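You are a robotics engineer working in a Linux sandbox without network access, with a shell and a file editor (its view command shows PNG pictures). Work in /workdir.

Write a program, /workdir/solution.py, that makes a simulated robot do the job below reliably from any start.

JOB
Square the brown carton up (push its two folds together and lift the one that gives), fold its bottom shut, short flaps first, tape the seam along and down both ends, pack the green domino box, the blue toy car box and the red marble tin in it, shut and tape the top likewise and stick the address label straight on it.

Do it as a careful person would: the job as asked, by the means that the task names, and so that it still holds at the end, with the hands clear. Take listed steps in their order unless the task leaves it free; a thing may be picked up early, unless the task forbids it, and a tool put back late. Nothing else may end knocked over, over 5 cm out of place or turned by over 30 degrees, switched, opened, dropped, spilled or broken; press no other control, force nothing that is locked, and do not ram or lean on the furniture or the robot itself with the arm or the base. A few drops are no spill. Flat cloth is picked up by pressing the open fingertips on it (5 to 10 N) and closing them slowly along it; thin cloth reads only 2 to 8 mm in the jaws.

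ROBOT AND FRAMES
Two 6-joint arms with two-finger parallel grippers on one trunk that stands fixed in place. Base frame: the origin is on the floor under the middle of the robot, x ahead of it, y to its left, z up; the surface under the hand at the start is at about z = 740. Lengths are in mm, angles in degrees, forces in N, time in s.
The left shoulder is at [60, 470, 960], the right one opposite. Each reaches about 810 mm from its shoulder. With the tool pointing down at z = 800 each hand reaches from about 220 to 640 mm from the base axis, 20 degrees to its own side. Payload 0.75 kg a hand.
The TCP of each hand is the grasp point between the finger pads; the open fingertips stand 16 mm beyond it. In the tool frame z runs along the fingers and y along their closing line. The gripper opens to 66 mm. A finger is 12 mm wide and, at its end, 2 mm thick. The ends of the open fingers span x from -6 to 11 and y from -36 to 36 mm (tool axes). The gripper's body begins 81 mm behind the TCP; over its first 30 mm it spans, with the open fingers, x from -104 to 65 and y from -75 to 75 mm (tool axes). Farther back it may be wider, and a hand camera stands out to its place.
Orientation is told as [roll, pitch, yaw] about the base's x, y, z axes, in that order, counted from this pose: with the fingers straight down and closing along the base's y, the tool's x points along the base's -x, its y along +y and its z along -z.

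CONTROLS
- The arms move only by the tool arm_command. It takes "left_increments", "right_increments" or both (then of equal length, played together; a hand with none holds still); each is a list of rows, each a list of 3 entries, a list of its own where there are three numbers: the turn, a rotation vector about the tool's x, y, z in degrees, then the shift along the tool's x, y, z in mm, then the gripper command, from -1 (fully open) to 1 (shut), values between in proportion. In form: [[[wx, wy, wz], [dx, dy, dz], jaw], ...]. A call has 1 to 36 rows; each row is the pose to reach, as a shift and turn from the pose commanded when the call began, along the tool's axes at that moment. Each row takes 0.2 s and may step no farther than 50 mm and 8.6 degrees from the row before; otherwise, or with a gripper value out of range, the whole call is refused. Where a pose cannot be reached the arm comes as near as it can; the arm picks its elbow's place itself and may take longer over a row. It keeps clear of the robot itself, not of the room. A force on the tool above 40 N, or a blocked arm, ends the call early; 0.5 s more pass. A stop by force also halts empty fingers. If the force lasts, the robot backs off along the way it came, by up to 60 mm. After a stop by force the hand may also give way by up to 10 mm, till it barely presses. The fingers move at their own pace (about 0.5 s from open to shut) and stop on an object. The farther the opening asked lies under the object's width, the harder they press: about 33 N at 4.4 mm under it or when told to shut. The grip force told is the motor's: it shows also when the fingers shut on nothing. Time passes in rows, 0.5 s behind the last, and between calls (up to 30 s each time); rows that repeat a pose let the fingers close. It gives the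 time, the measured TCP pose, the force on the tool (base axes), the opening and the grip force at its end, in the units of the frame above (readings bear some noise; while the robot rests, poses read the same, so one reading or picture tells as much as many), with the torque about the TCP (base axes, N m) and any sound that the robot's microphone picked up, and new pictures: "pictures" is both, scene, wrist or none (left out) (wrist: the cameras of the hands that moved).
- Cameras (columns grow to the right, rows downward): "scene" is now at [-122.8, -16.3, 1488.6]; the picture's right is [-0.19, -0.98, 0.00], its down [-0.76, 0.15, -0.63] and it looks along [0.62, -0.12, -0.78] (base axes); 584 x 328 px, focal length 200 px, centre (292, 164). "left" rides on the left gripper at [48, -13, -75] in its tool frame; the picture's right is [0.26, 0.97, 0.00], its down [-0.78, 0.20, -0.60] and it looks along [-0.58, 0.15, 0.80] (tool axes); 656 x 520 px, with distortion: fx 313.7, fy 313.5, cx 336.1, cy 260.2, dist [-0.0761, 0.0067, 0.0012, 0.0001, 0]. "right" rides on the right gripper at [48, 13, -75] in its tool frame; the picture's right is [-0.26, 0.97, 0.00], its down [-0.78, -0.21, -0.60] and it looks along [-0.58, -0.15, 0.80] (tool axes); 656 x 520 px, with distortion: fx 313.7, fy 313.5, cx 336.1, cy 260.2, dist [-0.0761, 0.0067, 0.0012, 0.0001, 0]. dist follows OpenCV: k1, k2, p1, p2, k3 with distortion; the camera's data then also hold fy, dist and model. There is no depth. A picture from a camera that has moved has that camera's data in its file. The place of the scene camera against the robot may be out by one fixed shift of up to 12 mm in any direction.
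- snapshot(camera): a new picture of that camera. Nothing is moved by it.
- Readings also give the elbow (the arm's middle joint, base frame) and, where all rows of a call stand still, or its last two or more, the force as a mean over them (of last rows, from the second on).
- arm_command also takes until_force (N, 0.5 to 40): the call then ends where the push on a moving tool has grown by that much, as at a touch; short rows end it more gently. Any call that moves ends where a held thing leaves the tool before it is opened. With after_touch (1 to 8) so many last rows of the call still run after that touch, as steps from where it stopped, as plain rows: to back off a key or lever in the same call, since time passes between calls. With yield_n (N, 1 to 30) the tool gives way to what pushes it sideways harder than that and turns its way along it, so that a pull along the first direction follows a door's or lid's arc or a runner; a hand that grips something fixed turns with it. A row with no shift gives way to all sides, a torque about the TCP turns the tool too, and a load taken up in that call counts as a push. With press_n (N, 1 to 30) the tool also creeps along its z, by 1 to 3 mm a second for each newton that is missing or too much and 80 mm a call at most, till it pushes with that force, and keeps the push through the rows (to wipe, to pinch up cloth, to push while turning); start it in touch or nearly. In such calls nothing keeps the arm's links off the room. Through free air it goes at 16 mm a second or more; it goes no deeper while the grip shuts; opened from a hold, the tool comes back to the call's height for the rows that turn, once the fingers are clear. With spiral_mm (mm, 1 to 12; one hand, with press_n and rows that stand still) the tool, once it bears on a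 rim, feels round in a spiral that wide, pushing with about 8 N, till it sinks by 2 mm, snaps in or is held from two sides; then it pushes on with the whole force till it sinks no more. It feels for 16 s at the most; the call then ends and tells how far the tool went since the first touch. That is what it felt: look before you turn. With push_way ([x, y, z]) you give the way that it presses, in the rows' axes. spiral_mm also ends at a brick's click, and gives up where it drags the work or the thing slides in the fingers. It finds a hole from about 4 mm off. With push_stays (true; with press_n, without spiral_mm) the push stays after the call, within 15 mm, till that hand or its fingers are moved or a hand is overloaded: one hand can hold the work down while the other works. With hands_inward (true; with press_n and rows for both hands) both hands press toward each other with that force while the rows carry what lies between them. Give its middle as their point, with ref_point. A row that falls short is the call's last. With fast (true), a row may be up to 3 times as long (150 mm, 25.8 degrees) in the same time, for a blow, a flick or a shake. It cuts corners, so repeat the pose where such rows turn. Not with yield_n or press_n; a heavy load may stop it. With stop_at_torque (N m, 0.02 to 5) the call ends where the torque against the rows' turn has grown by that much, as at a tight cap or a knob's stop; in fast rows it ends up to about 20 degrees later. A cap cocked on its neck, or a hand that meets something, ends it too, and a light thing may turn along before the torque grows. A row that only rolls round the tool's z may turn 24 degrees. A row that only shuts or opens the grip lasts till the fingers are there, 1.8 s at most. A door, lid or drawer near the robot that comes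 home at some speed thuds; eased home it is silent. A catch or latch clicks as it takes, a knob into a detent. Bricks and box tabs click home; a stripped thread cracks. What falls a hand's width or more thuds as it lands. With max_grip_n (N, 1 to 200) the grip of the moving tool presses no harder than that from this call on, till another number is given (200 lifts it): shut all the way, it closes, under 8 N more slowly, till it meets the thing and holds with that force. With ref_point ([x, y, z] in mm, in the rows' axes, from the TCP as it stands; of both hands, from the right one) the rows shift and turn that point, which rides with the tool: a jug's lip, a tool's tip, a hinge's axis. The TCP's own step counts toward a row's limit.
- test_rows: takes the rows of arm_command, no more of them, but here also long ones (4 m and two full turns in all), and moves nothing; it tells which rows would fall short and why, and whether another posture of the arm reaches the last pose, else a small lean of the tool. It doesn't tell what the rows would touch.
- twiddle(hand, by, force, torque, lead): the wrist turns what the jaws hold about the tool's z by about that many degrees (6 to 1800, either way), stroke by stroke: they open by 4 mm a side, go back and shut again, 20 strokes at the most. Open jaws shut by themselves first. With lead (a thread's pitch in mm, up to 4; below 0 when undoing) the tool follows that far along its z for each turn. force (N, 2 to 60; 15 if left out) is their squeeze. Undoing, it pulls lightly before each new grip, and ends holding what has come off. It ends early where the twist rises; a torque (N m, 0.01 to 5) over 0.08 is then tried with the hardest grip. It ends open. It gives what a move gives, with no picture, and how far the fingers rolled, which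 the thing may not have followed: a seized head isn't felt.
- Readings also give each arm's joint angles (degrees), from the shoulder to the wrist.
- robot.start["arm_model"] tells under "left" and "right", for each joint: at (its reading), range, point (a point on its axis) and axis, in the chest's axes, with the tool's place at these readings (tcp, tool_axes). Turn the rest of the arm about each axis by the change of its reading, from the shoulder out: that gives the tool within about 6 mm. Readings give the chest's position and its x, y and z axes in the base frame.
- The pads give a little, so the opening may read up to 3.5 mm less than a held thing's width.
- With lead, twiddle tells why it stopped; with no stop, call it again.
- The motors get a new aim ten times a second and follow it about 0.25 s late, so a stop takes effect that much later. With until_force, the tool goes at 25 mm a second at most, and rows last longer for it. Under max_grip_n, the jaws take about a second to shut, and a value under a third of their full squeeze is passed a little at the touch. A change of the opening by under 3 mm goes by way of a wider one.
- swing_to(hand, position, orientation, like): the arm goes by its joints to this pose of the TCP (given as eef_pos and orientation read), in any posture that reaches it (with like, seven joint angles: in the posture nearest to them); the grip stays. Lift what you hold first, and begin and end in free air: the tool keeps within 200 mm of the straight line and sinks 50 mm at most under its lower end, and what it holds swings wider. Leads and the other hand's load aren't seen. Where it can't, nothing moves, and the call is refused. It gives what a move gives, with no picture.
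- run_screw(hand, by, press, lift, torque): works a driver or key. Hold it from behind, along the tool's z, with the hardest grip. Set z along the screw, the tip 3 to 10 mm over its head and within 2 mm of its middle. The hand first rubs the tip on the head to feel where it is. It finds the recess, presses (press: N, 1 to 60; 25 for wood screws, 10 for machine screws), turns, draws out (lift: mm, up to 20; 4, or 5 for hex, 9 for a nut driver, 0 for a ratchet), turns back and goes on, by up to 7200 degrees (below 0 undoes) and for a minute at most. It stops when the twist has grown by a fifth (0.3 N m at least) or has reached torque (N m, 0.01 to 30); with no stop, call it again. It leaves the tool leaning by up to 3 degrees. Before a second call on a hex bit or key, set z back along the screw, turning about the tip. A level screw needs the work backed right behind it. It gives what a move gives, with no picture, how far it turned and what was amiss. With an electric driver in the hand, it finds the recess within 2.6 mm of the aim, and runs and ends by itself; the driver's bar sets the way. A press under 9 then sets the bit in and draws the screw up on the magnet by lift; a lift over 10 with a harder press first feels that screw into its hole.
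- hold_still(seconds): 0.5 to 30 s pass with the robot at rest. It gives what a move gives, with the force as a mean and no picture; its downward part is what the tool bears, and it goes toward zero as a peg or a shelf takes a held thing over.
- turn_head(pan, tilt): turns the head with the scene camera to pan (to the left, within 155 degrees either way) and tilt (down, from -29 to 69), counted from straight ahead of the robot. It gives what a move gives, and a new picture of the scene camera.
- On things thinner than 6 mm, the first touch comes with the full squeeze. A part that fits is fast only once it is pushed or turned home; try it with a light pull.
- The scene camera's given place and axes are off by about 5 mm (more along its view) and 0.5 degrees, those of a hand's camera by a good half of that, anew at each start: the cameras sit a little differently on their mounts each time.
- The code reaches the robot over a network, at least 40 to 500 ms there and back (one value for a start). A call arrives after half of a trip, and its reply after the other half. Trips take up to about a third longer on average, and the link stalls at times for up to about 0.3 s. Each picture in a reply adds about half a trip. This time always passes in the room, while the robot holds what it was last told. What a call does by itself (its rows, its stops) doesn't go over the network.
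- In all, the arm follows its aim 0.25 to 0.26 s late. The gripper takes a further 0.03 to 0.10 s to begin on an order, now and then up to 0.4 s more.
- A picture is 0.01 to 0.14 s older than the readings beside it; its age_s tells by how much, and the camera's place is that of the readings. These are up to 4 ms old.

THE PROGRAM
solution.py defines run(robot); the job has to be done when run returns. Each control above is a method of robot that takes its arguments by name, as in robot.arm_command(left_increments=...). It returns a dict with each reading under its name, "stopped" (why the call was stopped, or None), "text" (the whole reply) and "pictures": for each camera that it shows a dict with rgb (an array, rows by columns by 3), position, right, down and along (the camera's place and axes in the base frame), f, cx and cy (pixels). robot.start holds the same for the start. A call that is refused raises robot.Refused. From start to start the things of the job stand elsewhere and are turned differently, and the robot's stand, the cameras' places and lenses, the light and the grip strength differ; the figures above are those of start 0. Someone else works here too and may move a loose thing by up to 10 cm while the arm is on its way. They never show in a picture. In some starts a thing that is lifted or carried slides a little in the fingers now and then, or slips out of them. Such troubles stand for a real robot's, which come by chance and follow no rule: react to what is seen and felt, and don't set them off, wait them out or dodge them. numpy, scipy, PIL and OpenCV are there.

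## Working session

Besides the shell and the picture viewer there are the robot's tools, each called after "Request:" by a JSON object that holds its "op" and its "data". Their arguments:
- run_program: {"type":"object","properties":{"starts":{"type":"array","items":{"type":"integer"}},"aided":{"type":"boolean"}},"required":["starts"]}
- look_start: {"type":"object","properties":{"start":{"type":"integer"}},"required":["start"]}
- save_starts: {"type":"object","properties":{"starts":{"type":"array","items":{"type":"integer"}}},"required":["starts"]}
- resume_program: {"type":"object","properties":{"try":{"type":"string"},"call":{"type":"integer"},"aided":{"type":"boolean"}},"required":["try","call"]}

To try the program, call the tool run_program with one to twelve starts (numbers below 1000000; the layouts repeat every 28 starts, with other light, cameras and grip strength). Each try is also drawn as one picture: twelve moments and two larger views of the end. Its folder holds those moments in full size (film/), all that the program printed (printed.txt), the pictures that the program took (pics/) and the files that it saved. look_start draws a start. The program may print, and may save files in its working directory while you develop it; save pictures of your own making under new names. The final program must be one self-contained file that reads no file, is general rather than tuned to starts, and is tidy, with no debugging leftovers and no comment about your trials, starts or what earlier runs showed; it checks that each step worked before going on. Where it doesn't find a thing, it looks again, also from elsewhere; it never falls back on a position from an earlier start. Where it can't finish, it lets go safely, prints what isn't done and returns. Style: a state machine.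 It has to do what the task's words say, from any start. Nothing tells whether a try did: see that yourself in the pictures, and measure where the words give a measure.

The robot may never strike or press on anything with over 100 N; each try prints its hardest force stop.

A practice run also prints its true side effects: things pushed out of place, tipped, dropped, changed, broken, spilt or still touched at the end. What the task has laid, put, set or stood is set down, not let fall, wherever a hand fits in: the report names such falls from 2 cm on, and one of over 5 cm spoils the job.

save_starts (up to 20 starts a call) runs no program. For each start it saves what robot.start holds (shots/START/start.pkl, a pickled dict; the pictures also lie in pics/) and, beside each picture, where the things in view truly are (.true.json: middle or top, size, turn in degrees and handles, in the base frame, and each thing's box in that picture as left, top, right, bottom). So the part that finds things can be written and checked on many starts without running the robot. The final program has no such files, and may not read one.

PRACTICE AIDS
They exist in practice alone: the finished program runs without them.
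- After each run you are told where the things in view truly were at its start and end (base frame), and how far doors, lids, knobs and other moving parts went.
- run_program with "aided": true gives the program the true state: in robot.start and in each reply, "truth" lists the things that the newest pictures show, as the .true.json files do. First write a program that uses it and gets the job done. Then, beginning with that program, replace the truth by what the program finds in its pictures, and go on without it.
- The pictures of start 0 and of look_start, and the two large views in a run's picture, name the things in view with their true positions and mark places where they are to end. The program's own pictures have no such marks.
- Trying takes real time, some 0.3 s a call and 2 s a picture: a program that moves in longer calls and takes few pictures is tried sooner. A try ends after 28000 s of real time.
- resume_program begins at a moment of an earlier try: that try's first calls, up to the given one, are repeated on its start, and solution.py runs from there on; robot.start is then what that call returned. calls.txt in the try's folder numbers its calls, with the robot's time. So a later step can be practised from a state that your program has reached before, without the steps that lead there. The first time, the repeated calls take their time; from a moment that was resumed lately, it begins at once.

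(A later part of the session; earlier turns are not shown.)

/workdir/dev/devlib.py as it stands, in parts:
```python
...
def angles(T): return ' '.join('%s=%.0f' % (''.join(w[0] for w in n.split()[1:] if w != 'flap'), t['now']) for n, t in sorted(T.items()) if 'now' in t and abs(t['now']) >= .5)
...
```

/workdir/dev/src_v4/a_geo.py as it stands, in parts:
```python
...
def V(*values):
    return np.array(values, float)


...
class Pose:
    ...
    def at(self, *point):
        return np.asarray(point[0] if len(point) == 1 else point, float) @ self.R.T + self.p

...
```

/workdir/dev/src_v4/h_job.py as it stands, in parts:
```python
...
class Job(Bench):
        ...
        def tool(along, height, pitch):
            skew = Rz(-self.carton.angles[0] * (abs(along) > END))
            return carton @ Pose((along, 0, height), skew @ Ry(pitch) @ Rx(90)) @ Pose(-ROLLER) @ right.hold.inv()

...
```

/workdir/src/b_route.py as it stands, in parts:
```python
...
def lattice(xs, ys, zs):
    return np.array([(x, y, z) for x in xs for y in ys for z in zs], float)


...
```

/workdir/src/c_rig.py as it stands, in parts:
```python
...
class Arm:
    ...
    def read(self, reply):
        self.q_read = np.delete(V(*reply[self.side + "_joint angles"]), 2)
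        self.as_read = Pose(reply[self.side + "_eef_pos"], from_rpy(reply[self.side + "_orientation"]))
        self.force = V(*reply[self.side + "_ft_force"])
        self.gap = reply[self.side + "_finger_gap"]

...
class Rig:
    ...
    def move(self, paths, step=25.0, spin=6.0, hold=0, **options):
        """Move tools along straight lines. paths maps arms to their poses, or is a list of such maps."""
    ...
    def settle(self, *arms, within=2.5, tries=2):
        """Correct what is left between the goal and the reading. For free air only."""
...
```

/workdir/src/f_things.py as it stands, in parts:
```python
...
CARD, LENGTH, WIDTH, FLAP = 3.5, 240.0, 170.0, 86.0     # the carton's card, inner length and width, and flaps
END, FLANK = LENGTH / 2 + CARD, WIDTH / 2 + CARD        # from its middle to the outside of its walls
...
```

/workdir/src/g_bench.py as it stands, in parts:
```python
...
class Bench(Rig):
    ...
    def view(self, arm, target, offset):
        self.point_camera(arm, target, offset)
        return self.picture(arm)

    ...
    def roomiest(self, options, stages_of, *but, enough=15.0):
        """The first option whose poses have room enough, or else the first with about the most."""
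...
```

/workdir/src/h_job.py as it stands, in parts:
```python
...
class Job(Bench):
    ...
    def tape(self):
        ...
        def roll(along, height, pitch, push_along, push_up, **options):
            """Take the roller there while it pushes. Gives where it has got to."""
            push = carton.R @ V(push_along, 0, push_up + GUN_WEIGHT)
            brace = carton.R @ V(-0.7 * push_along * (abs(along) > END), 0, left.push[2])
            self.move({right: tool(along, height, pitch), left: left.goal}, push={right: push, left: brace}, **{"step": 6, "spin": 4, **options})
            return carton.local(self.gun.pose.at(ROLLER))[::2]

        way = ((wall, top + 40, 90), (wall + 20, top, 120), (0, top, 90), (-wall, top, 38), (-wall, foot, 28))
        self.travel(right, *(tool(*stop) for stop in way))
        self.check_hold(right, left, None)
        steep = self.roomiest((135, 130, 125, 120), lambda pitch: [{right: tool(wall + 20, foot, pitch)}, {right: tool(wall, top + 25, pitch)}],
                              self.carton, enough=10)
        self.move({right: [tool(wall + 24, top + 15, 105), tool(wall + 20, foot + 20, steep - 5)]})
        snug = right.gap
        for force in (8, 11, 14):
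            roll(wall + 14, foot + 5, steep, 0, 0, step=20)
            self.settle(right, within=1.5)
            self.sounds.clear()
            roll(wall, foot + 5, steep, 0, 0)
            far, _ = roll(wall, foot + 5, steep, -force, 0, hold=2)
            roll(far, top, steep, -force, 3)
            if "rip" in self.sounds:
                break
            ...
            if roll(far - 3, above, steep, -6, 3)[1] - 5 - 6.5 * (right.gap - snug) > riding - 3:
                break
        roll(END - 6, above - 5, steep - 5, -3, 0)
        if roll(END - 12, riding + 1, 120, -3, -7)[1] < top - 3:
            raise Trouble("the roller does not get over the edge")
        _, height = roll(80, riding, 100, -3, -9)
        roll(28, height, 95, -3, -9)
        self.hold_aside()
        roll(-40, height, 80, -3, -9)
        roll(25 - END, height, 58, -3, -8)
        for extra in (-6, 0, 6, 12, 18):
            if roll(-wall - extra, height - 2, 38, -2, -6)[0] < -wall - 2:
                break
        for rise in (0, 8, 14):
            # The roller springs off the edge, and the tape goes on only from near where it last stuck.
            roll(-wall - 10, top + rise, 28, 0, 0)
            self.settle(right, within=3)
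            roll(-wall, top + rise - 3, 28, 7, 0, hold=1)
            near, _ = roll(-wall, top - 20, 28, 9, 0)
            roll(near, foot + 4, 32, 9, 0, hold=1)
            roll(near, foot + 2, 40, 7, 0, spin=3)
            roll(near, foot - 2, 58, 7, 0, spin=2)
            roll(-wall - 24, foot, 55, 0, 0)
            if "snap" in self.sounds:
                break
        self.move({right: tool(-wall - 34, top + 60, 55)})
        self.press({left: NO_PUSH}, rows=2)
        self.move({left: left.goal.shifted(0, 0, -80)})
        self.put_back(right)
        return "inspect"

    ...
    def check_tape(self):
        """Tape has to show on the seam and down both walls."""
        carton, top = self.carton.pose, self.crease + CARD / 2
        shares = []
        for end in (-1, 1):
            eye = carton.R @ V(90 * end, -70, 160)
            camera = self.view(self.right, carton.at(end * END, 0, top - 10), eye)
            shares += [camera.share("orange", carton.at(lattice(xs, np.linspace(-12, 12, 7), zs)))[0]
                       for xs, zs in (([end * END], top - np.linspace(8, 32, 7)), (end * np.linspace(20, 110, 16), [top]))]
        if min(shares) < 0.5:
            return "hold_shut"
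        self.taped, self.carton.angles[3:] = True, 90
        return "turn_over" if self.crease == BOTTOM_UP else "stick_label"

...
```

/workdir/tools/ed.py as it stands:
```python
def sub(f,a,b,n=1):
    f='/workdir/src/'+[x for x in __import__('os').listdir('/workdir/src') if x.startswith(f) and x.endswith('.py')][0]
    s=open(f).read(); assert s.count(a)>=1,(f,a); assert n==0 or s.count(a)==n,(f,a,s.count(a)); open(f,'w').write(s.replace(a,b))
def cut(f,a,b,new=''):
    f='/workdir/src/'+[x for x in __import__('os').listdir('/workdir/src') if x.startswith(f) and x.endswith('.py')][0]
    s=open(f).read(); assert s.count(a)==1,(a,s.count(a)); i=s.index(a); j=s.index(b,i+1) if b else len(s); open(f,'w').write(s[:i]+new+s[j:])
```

```bash
cd /workdir && sed -n 225,310p src/h_job.py
```

```text
        """Squeeze the carton between the hands, take it along a way of frames and tilts, and let go."""
        left, right = self.arms
        stages = [hands(*stop) for stop in way]

        def beside(stop, away, rise):
            return {arm: within_reach(arm.side, pose + rise * UP) for arm, pose in hands(*stop, away).items()}

        def squeeze(stage):
            inward = 8 * unit(stage[right].p - stage[left].p)
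            return {left: inward, right: -inward}

        self.approach([beside(way[0], 28, 20)] + stages, jaw_for(42))
        self.move([beside(way[0], 12, 0), stages[0]], step=6)
        self.press(squeeze(stages[0]))
        if norm(right.pose.p - left.pose.p) < norm(stages[0][right].p - stages[0][left].p) - 12:
            raise Trouble("the carton is not between the hands")
        self.move(stages[1], step=7, spin=4)
        self.move(stages[2:-1], spin=5, push=squeeze(stages[-1]))
        self.move(stages[-1], step=5)
        self.press({left: NO_PUSH, right: NO_PUSH})
        self.move([beside(way[-1], 14, 8), beside(way[-1], 34, 60)], step=10)

    def stand_up(self):
        """Tip the tube onto its top end, so that the bottom flaps point up."""
        def hands(frame, tilt, away=0):
            return {arm: hand(frame, (end * (END + away + 6 * sind(tilt)), 0, 0), slant(90 - tilt, -end, 0), (0, 0, -1))
                    for arm, end in zip(self.arms, (-1, 1))}

        lying = self.carton.pose.shifted(0, -18, 88)
        standing = self.folding_place @ Pose((0, 0, 152), Rx(-90))
        tilt = self.roomiest((30, 38, 22, 14), lambda t: [hands(lying, t, 28), hands(lying, t)], self.carton)
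        turning = [((lying + 110 * UP).blend(standing + 46 * UP, t), 0) for t in np.linspace(0.2, 1, 5)]
        self.carry(hands, [(lying, tilt), (lying + 80 * UP, 0)] + turning + [(standing + 15 * UP, 0), (standing, 0)])
        self.carton.shape, self.doubts = partial(standing_carton, BOTTOM_UP), [5, 15, 15, 15, 15]
        self.expect(self.folding_place, 0, 0, 0, 0, 0)
        return "inspect"

    def turn_over(self):
        """Roll the carton over between the hands, onto its taped bottom."""
        def hands(frame, tilt, away=0):
            return {arm: hand(frame @ Pose((0, 0, 0), Ry(twist)), (0, side * (FLANK + away + 6 * sind(abs(tilt))), 0),
                              slant(90 - tilt, 0, -side), UP) for arm, side, twist in zip(self.arms, (1, -1), (-15, 15))}

        start, end = self.carton.pose + 116 * UP, self.work_place @ Pose((0, 0, 73), Ry(180))
        rolling = [(Pose(self.work_place.p + 222 * UP, Rz(-22) @ Ry(-angle)), 0) for angle in range(0, 181, 15)]
        self.carry(hands, [(start, 40), (start + 30 * UP, 34)] + rolling + [(end + 15 * UP, -42), (end - 3 * UP, -42)])
        self.crease, self.carton.shape, self.doubts = UPRIGHT, partial(standing_carton, UPRIGHT), [2, 5, 5, 5, 5]
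        self.carton.print_colours = ["green", "blue", "red"]
        self.expect(self.work_place, -self.carton.angles[0], 0, 0, 0, 0)
        self.ends_down = self.taped = False
        return "inspect"

    def shift(self):
        """Bring a carton that has been displaced back to its place, by the two walls that face the hands."""
        def hands(frame, tilt, away=0):
            return {arm: within_reach(arm.side, hand(frame, (0, side * (half + away + 6 * sind(tilt)), 0), slant(90 - tilt, 0, -side), UP))
                    for arm, side in zip(self.arms, (1, -1))}

        quarters = round((self.carton.pose.yaw + self.place.yaw + 20) / 180)
        half, grasp = END if quarters % 2 else FLANK, Pose((0, 0, self.crease - 45), Rz(-90 * quarters))
        start, end = self.carton.pose @ grasp, self.place @ grasp
        self.carry(hands, [(start, 42), (start + 10 * UP, 42), (end + 10 * UP, 42), (end, 42)])
        self.carton.pose = self.place
        return "inspect"

    # ------------------------------------------------------------ folding the flaps

    def over_end(self, frame, along, rise):
        """An open hand over an end of the carton, its fingers one behind the other along it."""
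        return hand(frame, (along, 20, self.crease - 4 + rise), slant(15, 0, 1), (0, -1, 0))

    def behind_short_flap(self, end, angle, away=0):
        """The inner finger behind a short flap, so that the outer one stays outside the wall."""
        out = np.interp(angle, (0, 24, 90), (18, 4, 2)) + away
        along = END + 31.5 - 50 * sind(angle) + out * cosd(angle)
        return self.over_end(self.carton.pose, end * along, 50 * cosd(angle) + 2 * sind(angle))

    def pinch_ends(self, ends, goal=None):
        """Pinch short flaps against their walls: from there they spring back to level. Shift the carton by them."""
        def hands(frame, along, rise):
            return {arm: self.over_end(frame, end * along, rise) for arm, end in ends.items()}

        start = self.carton.pose
        self.move(hands(start, END - 6, -30), jaws={arm: [jaw_for(14)] for arm in ends}, step=4, hold=2)
        if max(arm.gap for arm in ends) > 28:
            raise Trouble("a short flap does not go right in")
```

```bash
cd /workdir && cat src/g_bench.py src/d_cam.py
```

```text
# ---------------------------------------------------------------- looking, picking up and putting down

PARK = V(0, 0, 90, 0, 85, 0)
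NO_PUSH = np.zeros(3)
SKEWS = (0, 6, -6, 12, -12, 18, -18)


def slant(lean, x, y):
    """The direction that leans from straight down toward (x, y)."""
    return V(x * sind(lean), y * sind(lean), -cosd(lean))


def hand(frame, tips, pointing, x):
    """The tool pose with the fingertips at a point of a frame, and the tool's z and x along its directions."""
    return frame @ Pose(tips, axes(pointing, x=V(*x))).shifted(0, 0, -16)


def place(x, y, yaw):
    return Pose((x, y, TABLE), Rz(yaw))


class Bench(Rig):
    """The robot with its skills for any loose thing."""

    @property
    def free_arms(self):
        return [arm for arm in self.arms if not arm.push.any()]

    def park(self, *arms):
        for arm in arms or self.free_arms:
            self.travel(arm, PARK, jaw=None if arm.held else OPEN)

    def view(self, arm, target, offset):
        self.point_camera(arm, target, offset)
        return self.picture(arm)

    def point_camera(self, arm, target, offset):
        """Bring a hand camera to about that offset from the target, with the target clear of the fingers."""
        obstacles = self.obstacles(arm)
        home = unit(SHOULDER[arm.side] + V(150, 0, 250) - target - offset)
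        for eye in target + offset + np.outer((0, 35, 70, 110, 160), home):
            options = []
            for spin in range(0, 360, 15):
                camera = Pose(eye, axes(target - eye, x=V(0, 1, 0.01)) @ Rz(spin) @ Rx(-18))
                options += [q for q in postures(arm.side, camera @ arm.mount.inv())[:1] if slack(q) > 6 and q[4] > 18]
            options.sort(key=lambda q: joint_length(q, V(*q[:3], 0, 70, 0)) + 0.5 * joint_length(q, arm.q_goal))
            for q in options:
                if clearance(arm, q, obstacles) > 30:
                    return self.travel(arm, q, jaw=None if arm.held else OPEN)
        raise Trouble("the %s camera cannot get a view" % arm.side)

    def in_the_way(self, thing):
        """Parts of other things that could be taken for this one."""
        return [part for other in self.things if other.pose and other is not thing
                and set(other.colours) & set(thing.colours + ["orange"] * ("brown" in thing.colours)) for part in other.parts()]

    def confirm(self, thing, cameras, spread, **options):
        """Fit the thing to pictures. If they do not bear that out, it is left as it was."""
        return self.confirm_best(thing, cameras, [(thing.angles, spread)], **options)

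    def confirm_best(self, thing, cameras, guesses, seen=0.3, coarsest=16):
        """The same from several guesses, each of them angles and a spread."""
        before, results = thing.pose, [(0.6, thing.pose, thing.angles)]
        for angles, spread in guesses:
            thing.pose, thing.angles = before, angles
            match = fit(thing, cameras, spread, self.in_the_way(thing), coarsest)
            results.append((match.quality * (match.seen >= seen), thing.pose, thing.angles))
        _, thing.pose, thing.angles = max(results, key=lambda result: result[0])
        return thing.pose is not before

    def spot(self, thing, camera):
        """Search one picture for the thing. If it is not there, it is left as it was."""
        before = thing.pose
        match = search(thing, camera, self.in_the_way(thing))
        if match.quality < 0.6 or match.seen < 0.45:
            thing.pose = before
        return thing.pose is not before

    def find(self, thing, scene=None):
        """Search the whole table: from the head, and then from both hands at several places."""
        if scene is None:
            self.park()
        if self.spot(thing, scene or self.picture()):
            return
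        for arm, x, y in ((self.left, 450, 230), (self.right, 450, -400), (self.left, 450, -30), (self.right, 600, -150),
                          (self.left, 300, 200), (self.right, 300, -300)):
            if arm in self.free_arms:
                if self.spot(thing, self.view(arm, V(x, y, TABLE), V(-60, 60 * SIDE[arm.side], 430))):
                    return
                self.park(arm)
        raise Trouble("the %s is not to be found" % thing.name)

    def locate(self, thing, arm):
        """Measure a small thing's pose from close by."""
        if not thing.pose:
            self.find(thing)
        for offset in (V(-60, 20, 240), V(-40, 90, 260), V(-130, -30, 280)):
            camera = self.view(arm, thing.middle, offset * V(1, SIDE[arm.side], 1))
            if self.confirm(thing, [camera], on_table(20, 15), seen=0.6):
                return
            self.find(thing)
        raise Trouble("the %s is not clear to see" % thing.name)

    def has_moved(self, thing, camera, by):
        """Whether a new picture shows that the thing is not where it was measured."""
        before, spread, others = thing.pose, on_table(by, 0.6 * by, *0 * thing.angles), self.in_the_way(thing)
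        unmoved, match = (fit(thing, [camera], spread, others, coarsest) for coarsest in (0, 16))
        shift = np.linalg.norm(thing.pose.at(thing.points) - before.at(thing.points), axis=1).max()
        if shift < by or match.quality < max(0.6, unmoved.quality + 0.05):
            thing.pose = before
        return match.seen > 0.15 and (thing.pose is not before or max(match.quality, unmoved.quality) < 0.45)

    def room(self, stages, *but):
        """The least clearance over poses of the hands; far below zero if one is out of reach."""
        solids, least = Solids(self.surroundings(*but)), 1e3
        for arm in stages[0]:
            try:
                q = self.posture_for(arm, [stage[arm] for stage in stages])
            except Trouble:
                return -1e3
            for stage in stages:
                q = nearest_posture(arm.side, stage[arm], q)
                least = min(least, clearance(arm, q, solids), 1.5 * abs(q[4]), 5 * slack(q))
        return least

    def roomiest(self, options, stages_of, *but, enough=15.0):
        """The first option whose poses have room enough, or else the first with about the most."""
        rooms = []
        for option in options:
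            rooms.append((self.room(stages_of(option), *but), option))
            if rooms[-1][0] >= enough:
                return option
        best = max(room for room, _ in rooms)
        return next(option for room, option in rooms if room > best - 2)

    def pick_up(self, arm, thing, grasps, opening, weight, skews=SKEWS):
        """Take a thing by the best of some grasps, which are tool poses in its frame.

        Where room is short the hand comes askew, and the closing fingers turn the thing.
        """
        def tool(grasp, skew):
            return thing.pose @ grasp.turned(skew * UP, grasp.p)

        options = [(grasp, skew) for skew in skews for grasp in grasps]
        for _ in range(4):
            self.locate(thing, arm)
            grasp, skew = self.roomiest(options, lambda option: [{arm: tool(*option)}], thing, enough=12)
            q = self.posture_for(arm, [tool(grasp, skew)])
            self.travel(arm, raised(arm.side, q, 70))
            self.glide(arm, [raised(arm.side, q, thing.points[:, 2].max() + 16 - grasp.at(0, 0, 16)[2])], step=15)
            self.settle(arm, within=1.5)
            if not self.has_moved(thing, self.picture(arm), 6):
                self.glide(arm, [q], step=6, jaws={arm: [jaw_for(opening)]})
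                self.settle(arm, within=2)
                if arm.blocked:
                    options.remove((grasp, skew))
                else:
                    self.grip({arm: SHUT})
                    if abs(arm.gap - thing.width) < 5:
                        break
                    self.grip({arm: jaw_for(opening)})
            self.rise(arm, 70)
        else:
            raise Trouble("the %s could not be picked up" % thing.name)
        off = tool(grasp, skew).local(arm.pose.p) * V(1, 0, 1)
        arm.held, arm.hold, self.taken_at = thing, grasp.shifted(*off).inv(), arm.q
        self.rise(arm, 20, step=5, push={arm: weight * UP})
        self.rise(arm, 50)

    def rise(self, arm, by, step=15, **options):
        self.glide(arm, [raised(arm.side, arm.q_goal, by)], step=step, **options)

    def check_hold(self, arm, *viewers):
        """See whether the thing has slid or turned in the fingers, and allow for that."""
        thing = arm.held
        if arm.gap < thing.width / 2:
            raise Trouble("the %s has slipped out of the hand" % thing.name)
        if self.confirm(thing, [self.picture(viewer) for viewer in viewers], V(0, 10, 0, 10, 0, 6)):
            arm.hold = arm.pose.inv() @ thing.pose

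    def let_go(self, arm):
        thing, arm.held = arm.held, None
        thing.pose = place(*thing.pose.p[:2], thing.pose.yaw)
        self.grip({arm: jaw_for(thing.width + 12)})

    def put_back(self, arm):
        """Set what the hand holds down where it was taken from."""
        self.travel(arm, raised(arm.side, self.taken_at, 70))
        self.rise(arm, -56)
        self.settle(arm)
        self.rise(arm, -15, step=3, push={arm: NO_PUSH})
        self.let_go(arm)
        self.rise(arm, 80)

    def back_off(self):
        """Stop pushing, put down what is held, and get the hands clear."""
        for arm in self.arms:
            if arm.held and arm.gap < arm.held.width / 2:
                arm.held.pose, arm.held = None, None
            if clearance(arm, arm.q, self.obstacles(arm)) < 25:
                if not arm.held and arm.gap < 30:
                    self.grip({arm: jaw_for(min(arm.gap + 20, 36))})
                away = arm.goal.shifted(0, 0, -25)
                self.move({arm: [within_reach(arm.side, away + z * UP) for z in (5, 60)]}, step=10, push={arm: NO_PUSH})
        for arm in self.arms:
            if arm.held:
                self.put_back(arm)
        self.park()

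# ---------------------------------------------------------------- cameras and colours


NEAREST_EDGE = 225      # the robot's stand hides the table nearer than this


def mount_of(data):
    """The pose (x right, y down, z along) that the robot tells for a picture."""
    return Pose(data["position"], axes(data["along"], x=data["right"]))


def ramp(values, low, high):
    return np.clip((values - low) / (high - low), 0, 1)


class Camera:
    """A picture, freed of lens distortion, with the pose that it was taken from."""

    def __init__(self, data, pose, hands=(), table_colour=None):
        rgb = np.asarray(data["rgb"], np.uint8)
        zoom = 2 if data["f"] < 250 else 1
        self.pose, self.hands, self.table_colour = pose, hands, table_colour
        self.size = (rgb.shape[1] * zoom, rgb.shape[0] * zoom)
        self.f, self.centre = data["f"] * zoom * 0.96, V(data["cx"], data["cy"]) * zoom
        lens = np.array([[data["f"], 0, data["cx"]], [0, data.get("fy", data["f"]), data["cy"]], [0, 0, 1]])
        ideal = np.array([[self.f, 0, self.centre[0]], [0, self.f, self.centre[1]], [0, 0, 1]])
        maps = cv2.initUndistortRectifyMap(lens, V(*data.get("dist", np.zeros(5))), None, ideal, self.size, cv2.CV_32FC1)
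        self.rgb = cv2.remap(rgb, *maps, cv2.INTER_CUBIC, borderMode=cv2.BORDER_REPLICATE)

    def project(self, points):
        local = self.pose.local(points)
        return self.centre + self.f * local[..., :2] / np.maximum(local[..., 2:], 1.0)

    def on_level(self, pixel, z):
        ray = self.pose.R @ np.append((pixel - self.centre) / self.f, 1)
        return self.pose.p + ray * (z - self.pose.p[2]) / min(ray[2], -1e-3)

    def silhouette(self, parts, near=12.0):
        """The mask that convex parts, each given by its corner points, cover in the picture."""
        mask = np.zeros(self.size[::-1], np.uint8)
        for points in parts:
            local = self.pose.local(points)
            ahead, behind = local[local[:, 2] >= near], local[local[:, 2] < near][:, None]
            cuts = ahead + (behind - ahead) * (ahead[:, 2:] - near) / (ahead[:, 2:] - behind[:, :, 2:])
            local = np.vstack([ahead, cuts.reshape(-1, 3)])
            if len(local):
                pixels = np.clip(self.centre + self.f * local[:, :2] / local[:, 2:], -2e4, 2e4)
                cv2.fillConvexPoly(mask, cv2.convexHull(np.round(16 * pixels).astype(np.int32)), 1, cv2.LINE_8, 4)
        return mask

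    @cached_property
    def clear(self):
        """Where the robot is not in the way."""
        return 1 - cv2.dilate(self.silhouette(self.hands), np.ones((7, 7), np.uint8))

    def pixels_at(self, points):
        """Rows and columns of those points that the picture shows."""
        pixels = np.round(self.project(points)).astype(int)
        columns, rows = pixels[((pixels >= 0) & (pixels < self.size)).all(1)].T
        return rows[self.clear[rows, columns] > 0], columns[self.clear[rows, columns] > 0]

    @cached_property
    def colours(self):
        """How surely each pixel has each of the job's colours, from 0 to 1, judged against the table's."""
        r, g, b = np.moveaxis(np.log(cv2.GaussianBlur(self.rgb.astype(np.float32), None, 0.8) + 3) - self.table_colour, 2, 0)
        warm, cool, light = r - g, b - g, np.maximum(np.maximum(r, g), b)
        lit = ramp(light, -1.35, -0.95)
        brownish = ramp(cool, -0.09, -0.19) * ramp(warm, -0.12, -0.02) * ramp(warm + 0.6 * cool, 0.22, 0.08) * lit
        return {"lit": lit, "brown": brownish, "table": ramp(np.hypot(warm, cool), 0.14, 0.1) * ramp(np.abs(g), 0.7, 0.5),
                "orange": brownish * ramp(warm - cool, 0.5, 0.7) * ramp(warm, 0.12, 0.2),
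                "red": ramp(warm + 0.4 * cool, 0.3, 0.55) * lit,
                "green": ramp(warm + cool, -0.2, -0.45) * ramp(cool, 0.15, 0.05) * ramp(warm, -0.15, -0.25) * lit,
                "blue": ramp(cool - warm, 0.45, 0.7) * ramp(cool, 0.15, 0.28) * lit,
                "yellow": ramp(cool, -0.3, -0.6) * ramp(warm + 0.15 * cool, 0.08, 0) * ramp(light, 0, 0.3),
                "white": ramp(light - 2.5 * np.maximum(warm, -0.14), 0.55, 0.85) * ramp(np.hypot(warm + 0.1, cool), 0.24, 0.17)}

    def share(self, colour, points):
        """How much of a colour the picture shows at these points, and how many of them it shows."""
        seen = self.pixels_at(points)
        return float(self.colours[colour][seen].sum() / max(len(seen[0]), 1)), len(seen[0]) / len(points)


def table_colour(cameras):
    """The colour that these pictures show the bare table in, as logarithms."""
    points = lattice(np.linspace(300, 700, 40), np.linspace(-560, 420, 60), (TABLE,))
    logs = np.log(np.vstack([camera.rgb[camera.pixels_at(points)] for camera in cameras]) + 3.0)
    tints = logs[:, [0, 2]] - logs[:, 1:2]
    middle = V(0.15, -0.12)
    for radius in (0.15, 0.1, 0.07, 0.05, 0.05):
        near = np.linalg.norm(tints - middle, axis=1) < radius
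        middle = np.median(tints[near], axis=0) if near.any() else middle
    return (np.median(logs[near if near.any() else ~near, 1]) + V(middle[0], 0, middle[1])).astype(np.float32)


def table_edge(camera):
    """How far ahead the table begins, or comes out from under the robot's stand."""
    rows = [lattice((x,), range(-500, 300, 5), (TABLE,)) for x in range(400, NEAREST_EDGE - 1, -5)]
    shares = V(*(camera.share("table", row)[0] + camera.share("brown", row)[0] for row in rows))
    return rows[np.cumsum(shares - 0.62).argmax()][0, 0]
```

```bash
cd /workdir && cat src/f_things.py && cat dev/hx.py && cat tools/mk tools/ed.py
```

```text
# ---------------------------------------------------------------- the things, and finding them in pictures

CARD, LENGTH, WIDTH, FLAP = 3.5, 240.0, 170.0, 86.0     # the carton's card, inner length and width, and flaps
END, FLANK = LENGTH / 2 + CARD, WIDTH / 2 + CARD        # from its middle to the outside of its walls
FLAT = 2.0                                              # the angle between its walls as it comes
BOTTOM_UP, UPRIGHT = 187.0, 103.0                       # height of the long flaps' creases, in the two ways it stands
ROLLER, ROLLER_RADIUS = V(143, -49, 29), 11.5           # in the tape gun's frame
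GUN_WEIGHT = 3.5
LABEL = 92.0, 100.0
TAPE_TAIL = 45.0                                        # down a wall; the tails of top and bottom are not to meet


def box(length, width, low, high):
    return lattice((-length / 2, length / 2), (-width / 2, width / 2), (low, high))


def drum(x, y, radius, low, high):
    return np.array([(x + radius * cosd(a), y + radius * sind(a), z) for a in range(0, 360, 15) for z in (low, high)])


def cuboid(length, width, height):
    return [box(length, width, 0, height)]


def tin():
    return [drum(0, 0, 27.5, 0, 52)]


def label():
    """The label as it sticks out of its feeder."""
    return [box(*LABEL, 75, 75.2)]


def lying_carton(angle):
    """The open tube on its long wall, from flat (0) to square (90). The frame is under that wall's middle."""
    rise = V(WIDTH * cosd(angle), 0, WIDTH * sind(angle) - 2.5 * cosd(angle))
    folds = [V(-LENGTH / 2, 0, CARD), V(LENGTH / 2, 0, CARD), V(LENGTH / 2, 0, CARD) + rise, V(-LENGTH / 2, 0, CARD) + rise]
    parts = []
    for a, b, inset in zip(folds, folds[1:] + folds[:1], (3, 5, 3, 5)):
        wall = Pose((a + b) / 2, axes(np.cross(b - a, (0, -1, 0)), x=b - a))
        parts += [wall.at(box(norm(b - a), 101, 0, CARD)), wall.at(box(norm(b - a) - 2 * inset, 101 + 2 * FLAP, 0, CARD))]
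    return parts


def standing_carton(crease, skew, near, far, right, left):
    """The carton on end, with the angles of its upper flaps. The frame is under its middle, x from near to far."""
    shear = np.array([[1, sind(skew), 0], [0, cosd(skew), 0], [0, 0, 1]])
    parts = [box(2 * END, 2 * FLANK, 0, crease - 3)]
    for yaw, out, span, height, angle in ((180, END, WIDTH, crease - 4, near), (0, END, WIDTH, crease - 4, far),
                                          (-90, FLANK, LENGTH, crease, right), (90, FLANK, LENGTH, crease, left)):
        hinge = Pose((0, 0, 0), Rz(yaw)) @ Pose((out - CARD / 2, 0, height), Ry(-angle))
        parts.append(hinge.at(box(CARD, span - 2, -2, FLAP)))
    return [part @ shear.T for part in parts]


def tape_gun():
    """Handle, roll, the tape on its way to the roller, and the roller, with the gun lying on its side."""
    return [lattice((-152, -25), (-27, -7), (14, 44)), drum(38.5, 9.5, 53, 4, 56),
            np.vstack([lattice((80,), (40, 42), (5, 53)), lattice((130, 132), (-53,), (5, 53))]), drum(*ROLLER[:2], ROLLER_RADIUS, 5, 53)]


class Thing:
    """Something with a pose and perhaps angles. Its shape is a list of convex parts in its own frame.

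    width is what it reads in the fingers, unseen are points of it that do not show in its colours,
    and yaws are the ways it may be turned.
    """

    def __init__(self, name, shape, colours, print_colours=(), angles=(), width=0.0, unseen=(), yaws=range(0, 360, 15)):
        self.name, self.shape, self.colours, self.print_colours = name, shape, colours, print_colours
        self.width, self.unseen, self.yaws = width, np.reshape(unseen, (-1, 3)), yaws
        self.pose, self.angles = None, V(*angles)

    @property
    def points(self):
        return np.vstack(self.shape(*self.angles))

    @property
    def bulk(self):
        return np.vstack([self.points, self.unseen])

    @property
    def middle(self):
        return self.pose.at((self.points.min(0) + self.points.max(0)) / 2)

    def parts(self, change=None):
        pose, angles = (self.pose, self.angles) if change is None else self.changed(change)
        return [pose.at(part) for part in self.shape(*angles)]

    def changed(self, change):
        return self.pose @ Pose(change[3:6], turn(change[:3])), self.angles + change[6:]

    def room_taken(self):
        """Convex parts for the arms to avoid. A hollow thing counts as filled."""
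        parts = self.shape(*self.angles)
        parts = [self.points] if len(self.angles) else parts + [self.unseen] * (len(self.unseen) > 0)
        return [self.pose.at(part) for part in parts]

    def evidence(self, camera, others):
        """Where the picture has the thing's colours, and how much each pixel counts."""
        colours = camera.colours
        counts = camera.clear * colours["lit"] * (1 - cv2.dilate(camera.silhouette(others), np.ones((7, 7), np.uint8)))
        found = np.maximum.reduce([colours[name] for name in self.colours])
        found = cv2.morphologyEx(found, cv2.MORPH_CLOSE, np.ones((5, 5), np.uint8))
        for name in self.print_colours:
            counts = counts * (1 - cv2.dilate(colours[name], np.ones((3, 3), np.uint8)))
        if self.print_colours and not len(self.angles):
            for outline in cv2.findContours((found * camera.clear > 0.7).astype(np.uint8), cv2.RETR_EXTERNAL, cv2.CHAIN_APPROX_SIMPLE)[0]:
                cv2.fillConvexPoly(found, cv2.convexHull(outline), 1)
        return found, counts


Match = namedtuple("Match", "quality seen")


def on_table(shift, spin, *angles):
    """How far each unknown of a fit may be from its guess, for a thing that stands on a level."""
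    return V(0, 0, spin, shift, shift, 0, *angles)


def fit(thing, cameras, spread, others=(), coarsest=16):
    """Move the thing till its outline matches the pictures; others are parts to blank out.

    Gives how well the outline matches (1 is perfect), and how much of it shows.
    """
    points = thing.pose.at(thing.points)
    radius = np.linalg.norm(points - points.mean(0), axis=1).max()
    lever = np.concatenate([np.full(3, 57.3 / radius), np.ones(3), np.full(len(thing.angles), 0.6)])
    windows = []
    for camera in cameras:
        scale = camera.f / norm(points.mean(0) - camera.pose.p)
        left, top, wide, high = cv2.boundingRect(camera.silhouette(thing.parts()))
        pad = int(scale * (20 + 4 * coarsest))
        crop = np.s_[max(top - pad, 0):top + high + pad, max(left - pad, 0):left + wide + pad]
        if min(wide, high) > 2:
            windows.append((camera, crop, scale, *(layer[crop] for layer in thing.evidence(camera, others))))
    if not windows:
        return Match(0.0, 0.0)

    def misfit(change, cell):
        parts, result = thing.parts(change), []
        for camera, crop, scale, found, counts in windows:
            residual = (camera.silhouette(parts)[crop] - found) * counts
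            size = np.maximum(np.round(V(*found.shape[::-1]) / (cell * scale)), 2).astype(int)
            coarse = cv2.GaussianBlur(cv2.resize(residual, tuple(size), interpolation=cv2.INTER_AREA), None, 0.8)
            result.append(coarse.ravel() * np.sqrt(0.15 * cell**3 * min(scale, 1) ** 2))
        return np.concatenate(result)

    change = np.zeros(len(spread))
    for cell in [c for c in (32, 16, 8, 4, 2) if c <= coarsest]:
        free = np.flatnonzero(spread > (np.arange(len(spread)) >= 6) * (cell > 4) * cell * 0.45)
        prior = np.diag(spread[free] ** -2.0)
        for _ in range(6):
            probes = np.diag(lever * max(cell / 2, 1.5))[free]
            slope = np.array([(misfit(change + p, cell) - misfit(change - p, cell)) / (2 * p.sum()) for p in probes])
            normal = slope @ slope.T + prior
            step = -np.linalg.solve(normal, slope @ misfit(change, cell) + prior @ change[free])
            size = np.abs(step / lever[free]).max() / cell
            change[free] += step / max(size / 1.5, 1)
            if size < 0.15:
                break
    thing.pose, thing.angles = thing.changed(change)
    tally = np.zeros((2, 3))
    for camera, crop, scale, found, counts in windows:
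        mask = camera.silhouette(thing.parts())[crop]
        for row, region in zip(tally, (mask, 1 - mask)):
            depth = cv2.distanceTransform(region, cv2.DIST_L2, 3)
            band = (depth > 1 + scale) & (depth < 3 + 6 * scale)
            row += (found * counts)[band].sum(), counts[band].sum(), band.sum()
    inside, outside = tally[:, 0] / np.maximum(tally[:, 1], 30)
    return Match(inside - outside, tally[0, 1] / max(tally[0, 2], 1))


def search(thing, camera, others=(), level=TABLE):
    """Look for the thing anywhere on the table in one picture, and leave it at the best place."""
    found, counts = thing.evidence(camera, others)
    top = level + thing.points[:, 2].max()
    table = camera.silhouette([lattice((215, 740), (-640, 500), (TABLE, top))])
    gain = (2 * found - 1) * counts
    blobs = cv2.morphologyEx(((found * counts > 0.4) * table).astype(np.uint8), cv2.MORPH_CLOSE, np.ones((5, 5), np.uint8))
    _, _, stats, centres = cv2.connectedComponentsWithStats(blobs)
    middles = [part.mean(0) for part in thing.shape(*thing.angles)[:2]] + [thing.points.mean(0)]
    results = [(0.0, Match(0.0, 0.0), thing.pose)]
    for blob in np.argsort(-stats[1:, cv2.CC_STAT_AREA])[:6] + 1:
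        guesses = []
        for yaw in thing.yaws:
            for middle in middles:
                thing.pose = Pose(camera.on_level(centres[blob], level + middle[2]) - Rz(yaw) @ middle, Rz(yaw))
                guesses.append((gain[camera.silhouette(thing.parts()) > 0].sum(), thing.pose))
        worth, thing.pose = max(guesses, key=lambda guess: guess[0])
        if worth > 0.2 * camera.silhouette(thing.parts()).sum():
            match = fit(thing, [camera], on_table(40, 30, *0 * thing.angles), others)
            results.append((match.quality * np.sqrt(match.seen), match, thing.pose))
    _, match, thing.pose = max(results, key=lambda result: result[0])
    return match

# ---- dev harness
import pickle, base64, zlib, sys, traceback, io, types, time as _time
np.set_printoptions(precision=1, suppress=True, linewidth=200)
KNOWN = ('clock', 'left_', 'right_', 'chest', 'head pan', 'left joints', 'right joints', 'truth', 'stops so far')
DEV = dict(calls=0, clock=0.0, state='', job=None); TRACE = []; HIST = {}; SEEN = {}; PICS = {}; FITS = []
STATES = [n for n in '''calibrate survey inspect loosen square stand_up fold_bottom_ends fold_sides hold_shut fetch_gun tape check_tape
 turn_over pack check_packed fold_top shift stick_label check_label recover'''.split() if hasattr(Job, n)]
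class _P(pickle.Pickler):
    def persistent_id(self, o):
        if isinstance(o, (type, types.FunctionType)) and globals().get(o.__name__) is o and o.__module__ == Job.__module__: return o.__name__
class _U(pickle.Unpickler):
    def persistent_load(self, n): return globals()[n]
def dumps(o): f = io.BytesIO(); _P(f).dump(o); return f.getvalue()
def loads(b): return _U(io.BytesIO(b)).load()
def caller():
    f = sys._getframe(2); out = []
    while f:
        if f.f_code.co_name in STATES: return '%s:%d %s' % (f.f_code.co_name, f.f_lineno, '>'.join(out[::-1][:2]))
        out.append(f.f_code.co_name); f = f.f_back
    return ''
def log(*a): print('#%d t%.0f' % (DEV['calls'], DEV['clock']), *a)
_call = Rig.call
def call(self, name, **k):
    r = _call(self, name, **k); DEV['calls'] += 1; DEV['clock'] = r.get('clock', DEV['clock']); where = caller()
    SEEN.update({t['name']: t for t in r.get('truth', [])})
    extra = [l for l in r.get('text', '').split('\n') if l and l != 'taken' and not l.startswith(KNOWN)]
    if extra and not all(e.startswith('heard: rip') for e in extra): log('   !', where, ' | '.join(extra)[:170])
    TRACE.append(dict(n=DEV['calls'], t=DEV['clock'], name=name, where=where, truth=r.get('truth'), extra=extra,
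                      arms={a.side: dict(q=a.q, goal=a.q_goal, play=a.play, trim=a.trim, push=a.push, force=a.force, gap=a.gap, jaw=a.jaw, held=a.held and a.held.name) for a in self.arms},
                      things={t.name: (t.pose.p, t.pose.R, t.angles.copy()) for t in self.things if t.pose}))
    return r
Rig.call = call
_send = Rig.send
def send(self, rows, options):
    stop = _send(self, rows, options)
    for a in rows: TRACE[-1]['arms'][a.side].update(play=[r.play for r in rows[a] if r.play.any()][-1:], goal=rows[a][-1].q, push=rows[a][-1].push, jaw=rows[a][-1].jaw)
    return stop
Rig.send = send
_picture = Rig.picture
def picture(self, arm=None):
    c = _picture(self, arm); c.n = DEV['calls']
    PICS[c.n] = dict(name=arm.side if arm else 'scene', p=c.pose.p, R=c.pose.R, hands=c.hands, table=c.table_colour, where=caller()); return c
Rig.picture = picture
_fit = fit
def fit(thing, cameras, spread, others=(), coarsest=16):
    before = dumps(thing); P, A = thing.pose, thing.angles; m = _fit(thing, cameras, spread, others, coarsest); by = sys._getframe(1).f_code.co_name.replace('<genexpr>', 'has_moved').replace('confirm_best', 'confirm')
    if by != 'search' and coarsest:
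        FITS.append(dict(n=DEV['calls'], by=by, thing=before, after=dumps(thing), pics=[getattr(c, 'n', 0) for c in cameras], spread=spread, others=others, coarsest=coarsest, match=tuple(m)))
        D = P.inv() @ thing.pose
        log('  ', by, thing.name, 'q%.2f s%.2f' % m, 'd', D.p.round().astype(int), turn_of(D.R).round().astype(int), *([thing.angles.round().astype(int)] if len(A) else []), *error(thing))
    return m
def error(thing):
    name = {'tape gun': 'red tape gun', 'label': 'address label', 'domino box': 'green domino box', 'toy car box': 'blue toy car box', 'marble tin': 'red marble tin'}.get(thing.name)
    t = {t['name']: t for t in TRACE[-1]['truth'] or []}.get(name)
    return ['err', (thing.pose.local(t['centre']) - V(0, 0, {'tape gun': 29, 'label': 75}.get(thing.name, thing.points[:, 2].max() / 2))).round().astype(int)] if t else []
_share = Camera.share
def share(self, colour, points):
    r = _share(self, colour, points)
    if sys._getframe(1).f_code.co_name in ('check_packed', 'check_tape', '<listcomp>'): SHARES.append('%s %.3f/%.1f' % (colour, *r))
    return r
Camera.share = share; SHARES = []
def goods_truth():
    c = SEEN.get('brown carton inside'); out = []
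    if c and DEV['job'].crease == UPRIGHT:
        F = Pose((*c['top'][:2], 740), Rz(wrap(c['yaw'] + 35, 180) - 35))
        for n, t in SEEN.items():
            if ('box' in n or 'tin' in n or n == 'address label') and norm(F.local(t['centre'])[:2]) < 130:
                out.append('%s %s %d/%d' % (n.split()[1][:3], F.local(t['centre']).round().astype(int), wrap(t['yaw'] - F.yaw, 90) * ('tin' not in n), t['tilt']))
    return ' '.join(out)
def carton_truth():
    T = {n.replace('brown carton', 'c').strip(): t for n, t in SEEN.items() if n.startswith('brown carton')}
    if 'c' not in T: return ''
    return '%s yaw %s tilt %s ' % (np.round(T['c']['centre']).astype(int), T['c'].get('yaw'), T['c'].get('tilt')) + ' '.join(
        '%s=%.0f' % (''.join(w[0] for w in n.split()[1:] if w != 'flap'), t['now']) for n, t in sorted(T.items()) if 'now' in t and abs(t['now']) >= .5)
class Stop(BaseException): pass
def wrap_state(name):
    inner = getattr(Job, name)
    def state(self):
        key = DEV['calls']
        HIST[key] = dumps(dict(job={k: v for k, v in self.__dict__.items() if k != 'robot'}, base=BASE, state=name, calls=key, clock=DEV['clock'], seen=SEEN))
        c = self.carton
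        if name != 'inspect': log('==', name, *([c.pose.p[:2].round().astype(int), round(c.pose.yaw), c.angles.round().astype(int)] if c.pose else []), '| truth', carton_truth())
        DEV.setdefault('visits', Counter())[name] += 1
        if name in STOP or '%s%d' % (name, DEV['visits'][name]) in STOP:
            if DEV['state']: raise Stop()
        DEV['state'] = name
        if name == 'recover':
            DEV['recovers'] = DEV.get('recovers', 0) + 1
            if DEV['recovers'] > RECOVERS: raise Stop()
        SHARES.clear(); result = inner(self)
        if name.startswith('check'): log('  ->', result, *SHARES, goods_truth())
        return result
    setattr(Job, name, state)
RECOVERS = 3; STOP = (); RESUME = []
for _n in STATES: wrap_state(_n)
def run(robot):
    for side in SIDE: robot.start.setdefault('pictures', {}).setdefault(side, dict(position=[0, 0, 0], along=[0, 0, 1], right=[1, 0, 0]))
    job = DEV['job'] = Job(robot); state = 'calibrate'
    off = lambda S: max(np.abs(a.q_read - b.q_read).max() for a, b in zip(job.arms, S['job']['arms']))
    for S in sorted((loads(zlib.decompress(base64.b64decode(blob))) for blob in RESUME), key=off):
        if robot.start.get('clock', 0) > 5:
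            print('resumed, off by', *[a.q_read - b.q_read for a, b in zip(job.arms, S['job']['arms'])])
            job.__dict__.update(S['job']); BASE.update(S['base']); SEEN.update(S['seen']); DEV.update(calls=S['calls'], clock=S['clock']); state = S['state'].replace('lift_fold', 'square')
            globals().get('patch', lambda j: None)(job); break
    else:
        if robot.start.get('clock', 0) > 5: print('no state to resume'); return
    try: job.work(state)
    except Stop: pass
    except Exception: print(traceback.format_exc()[-1200:])
    log('end')
    pickle.dump(dict(hist=HIST, trace=TRACE, pics=PICS, fits=FITS, base={k: (v.p, v.R) for k, v in BASE.items()}), open('dev.pk', 'wb')); print(' ' * 2500)
#!/usr/bin/env python3
# mk [stop=a,b] [x=extra.py] [run:call ...]: build a dev solution;  mk final: the plain one
import sys, glob, pickle, zlib, base64, time, py_compile
src = ''.join(open(f).read() for f in sorted(glob.glob('/workdir/src/[a-y]_*.py')))
if sys.argv[1:] != ['final']:
    src += open('/workdir/dev/hx.py').read()
    for a in sys.argv[1:]:
        if a.startswith('stop='): src += '\nSTOP = %r\n' % a[5:].split(',')
        elif a.startswith('x='): src += open('/workdir/dev/' + a[2:]).read()
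        else:
            r, c = a.split(':'); d = glob.glob('/workdir/runs/%s*' % r.replace('/', '_start'))[0] if '/' not in r else '/workdir/runs/' + r.replace('/', '_start')
            print(d.split('/')[-1], c)
            src += '\nRESUME.append(%r)\n' % base64.b64encode(zlib.compress(pickle.load(open(d + '/dev.pk', 'rb'))['hist'][int(c)]))
open('/workdir/solution.py', 'w').write(src); py_compile.compile('/workdir/solution.py', doraise=True); print('built', time.strftime('%T'))
def sub(f,a,b,n=1):
    f='/workdir/src/'+[x for x in __import__('os').listdir('/workdir/src') if x.startswith(f) and x.endswith('.py')][0]
    s=open(f).read(); assert s.count(a)>=1,(f,a); assert n==0 or s.count(a)==n,(f,a,s.count(a)); open(f,'w').write(s.replace(a,b))
def cut(f,a,b,new=''):
    f='/workdir/src/'+[x for x in __import__('os').listdir('/workdir/src') if x.startswith(f) and x.endswith('.py')][0]
    s=open(f).read(); assert s.count(a)==1,(a,s.count(a)); i=s.index(a); j=s.index(b,i+1) if b else len(s); open(f,'w').write(s[:i]+new+s[j:])
```

```bash
cd /workdir && cat dev/x45.py && cat tools/tp | head -50 && python3 - <<'E'
exec(open('tools/ed.py').read())
cut('h_','        roll(-40, height, 80, -3, -9)\n','        self.move({right: tool(-wall - 34, top + 60, 55)})','''        roll(-60, height, 78, -3, -10)
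        roll(-wall - 10, height, 66, -2, -10)
        for force in (13, 16, 19):
            # The roller springs off the edge, and the tape goes on only from near where it last stuck.
            roll(-wall - 12, top, shallow, 0, 0, step=12, spin=6)
            self.settle(right, within=3)
            roll(-wall, top - 3, shallow, force - 1, 0, hold=1)
            near, _ = roll(-wall, top - 20, shallow, force, 0)
            roll(near, foot + 4, shallow + 4, force, 0, hold=1)
            roll(near, foot + 2, 40, force - 4, 0, spin=3)
            roll(near, foot - 2, 58, force - 6, 0, spin=2)
            roll(-wall - 24, foot, 55, 0, 0)
            if "snap" in self.sounds:
                break
''')
sub('h_','''                              self.carton, enough=10)
        self.move({right: [tool(wall + 24''','''                              self.carton, enough=10)
        shallow = self.roomiest((14, 18, 22, 26, 30), lambda pitch: [{right: tool(-wall - 12, z, pitch)} for z in (top, foot)],
                                self.carton, enough=10)
        self.move({right: [tool(wall + 24''')
cut('h_','''        """Tape has to show on the seam and down both walls."""''','        self.taped, self.carton.angles[3:] = True, 90','''        """Tape has to show all along the seam and down both walls."""
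        carton, top = self.carton.pose, self.crease + CARD / 2
        for end in (-1, 1):
            camera = self.view(self.right, carton.at(end * END, 0, top - 10), carton.R @ V(90 * end, -70, 160))
            spots = [(end * along, top) for along in range(6, 115, 12)] + [(end * END, top - depth) for depth in (12, 22, 32)]
            for along, height in spots:
                patch = lattice((along,), range(-12, 13, 3), (height,))
                share, seen = camera.share("orange", carton.at(patch))
                if seen > 0.5 and share < 0.5:
                    return "hold_shut"
''')
E
grep -n "def check_tape" -A16 src/h_job.py
```

```text
RECOVERS = 0
_tape = Job.tape
def tape(self):
    if DEV.get('again'): return _tape(self)
    DEV['again'] = 1; self.put_back(self.right); return 'fetch_gun'
Job.tape = tape
def patch(job):
    new = Job(job.robot); job.gun.shape, job.gun.unseen = new.gun.shape, new.gun.unseen
_ct = Job.check_tape
def check_tape(self):
    r = _ct(self)
    if not DEV.get('twice'): DEV['twice'] = 1; self.taped = False; return 'hold_shut'
    raise Stop()
Job.check_tape = check_tape
#!/bin/bash
python3 /workdir/tools/tp.py $1 | grep -v "hold goal\|chec goal\|put_ goal" | sed 's/ ax [-0-9]* [-0-9]*//; s/goal //; s/read //; s/true //' | cut -c1-120
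507:    def check_tape(self):
508-        """Tape has to show all along the seam and down both walls."""
509-        carton, top = self.carton.pose, self.crease + CARD / 2
510-        for end in (-1, 1):
511-            camera = self.view(self.right, carton.at(end * END, 0, top - 10), carton.R @ V(90 * end, -70, 160))
512-            spots = [(end * along, top) for along in range(6, 115, 12)] + [(end * END, top - depth) for depth in (12, 22, 32)]
513-            for along, height in spots:
514-                patch = lattice((along,), range(-12, 13, 3), (height,))
515-                share, seen = camera.share("orange", carton.at(patch))
516-                if seen > 0.5 and share < 0.5:
517-                    return "hold_shut"
518-        self.taped, self.carton.angles[3:] = True, 90
519-        return "turn_over" if self.crease == BOTTOM_UP else "stick_label"
520-
521-    # ------------------------------------------------------------ packing
522-
523-    def pack(self):
```

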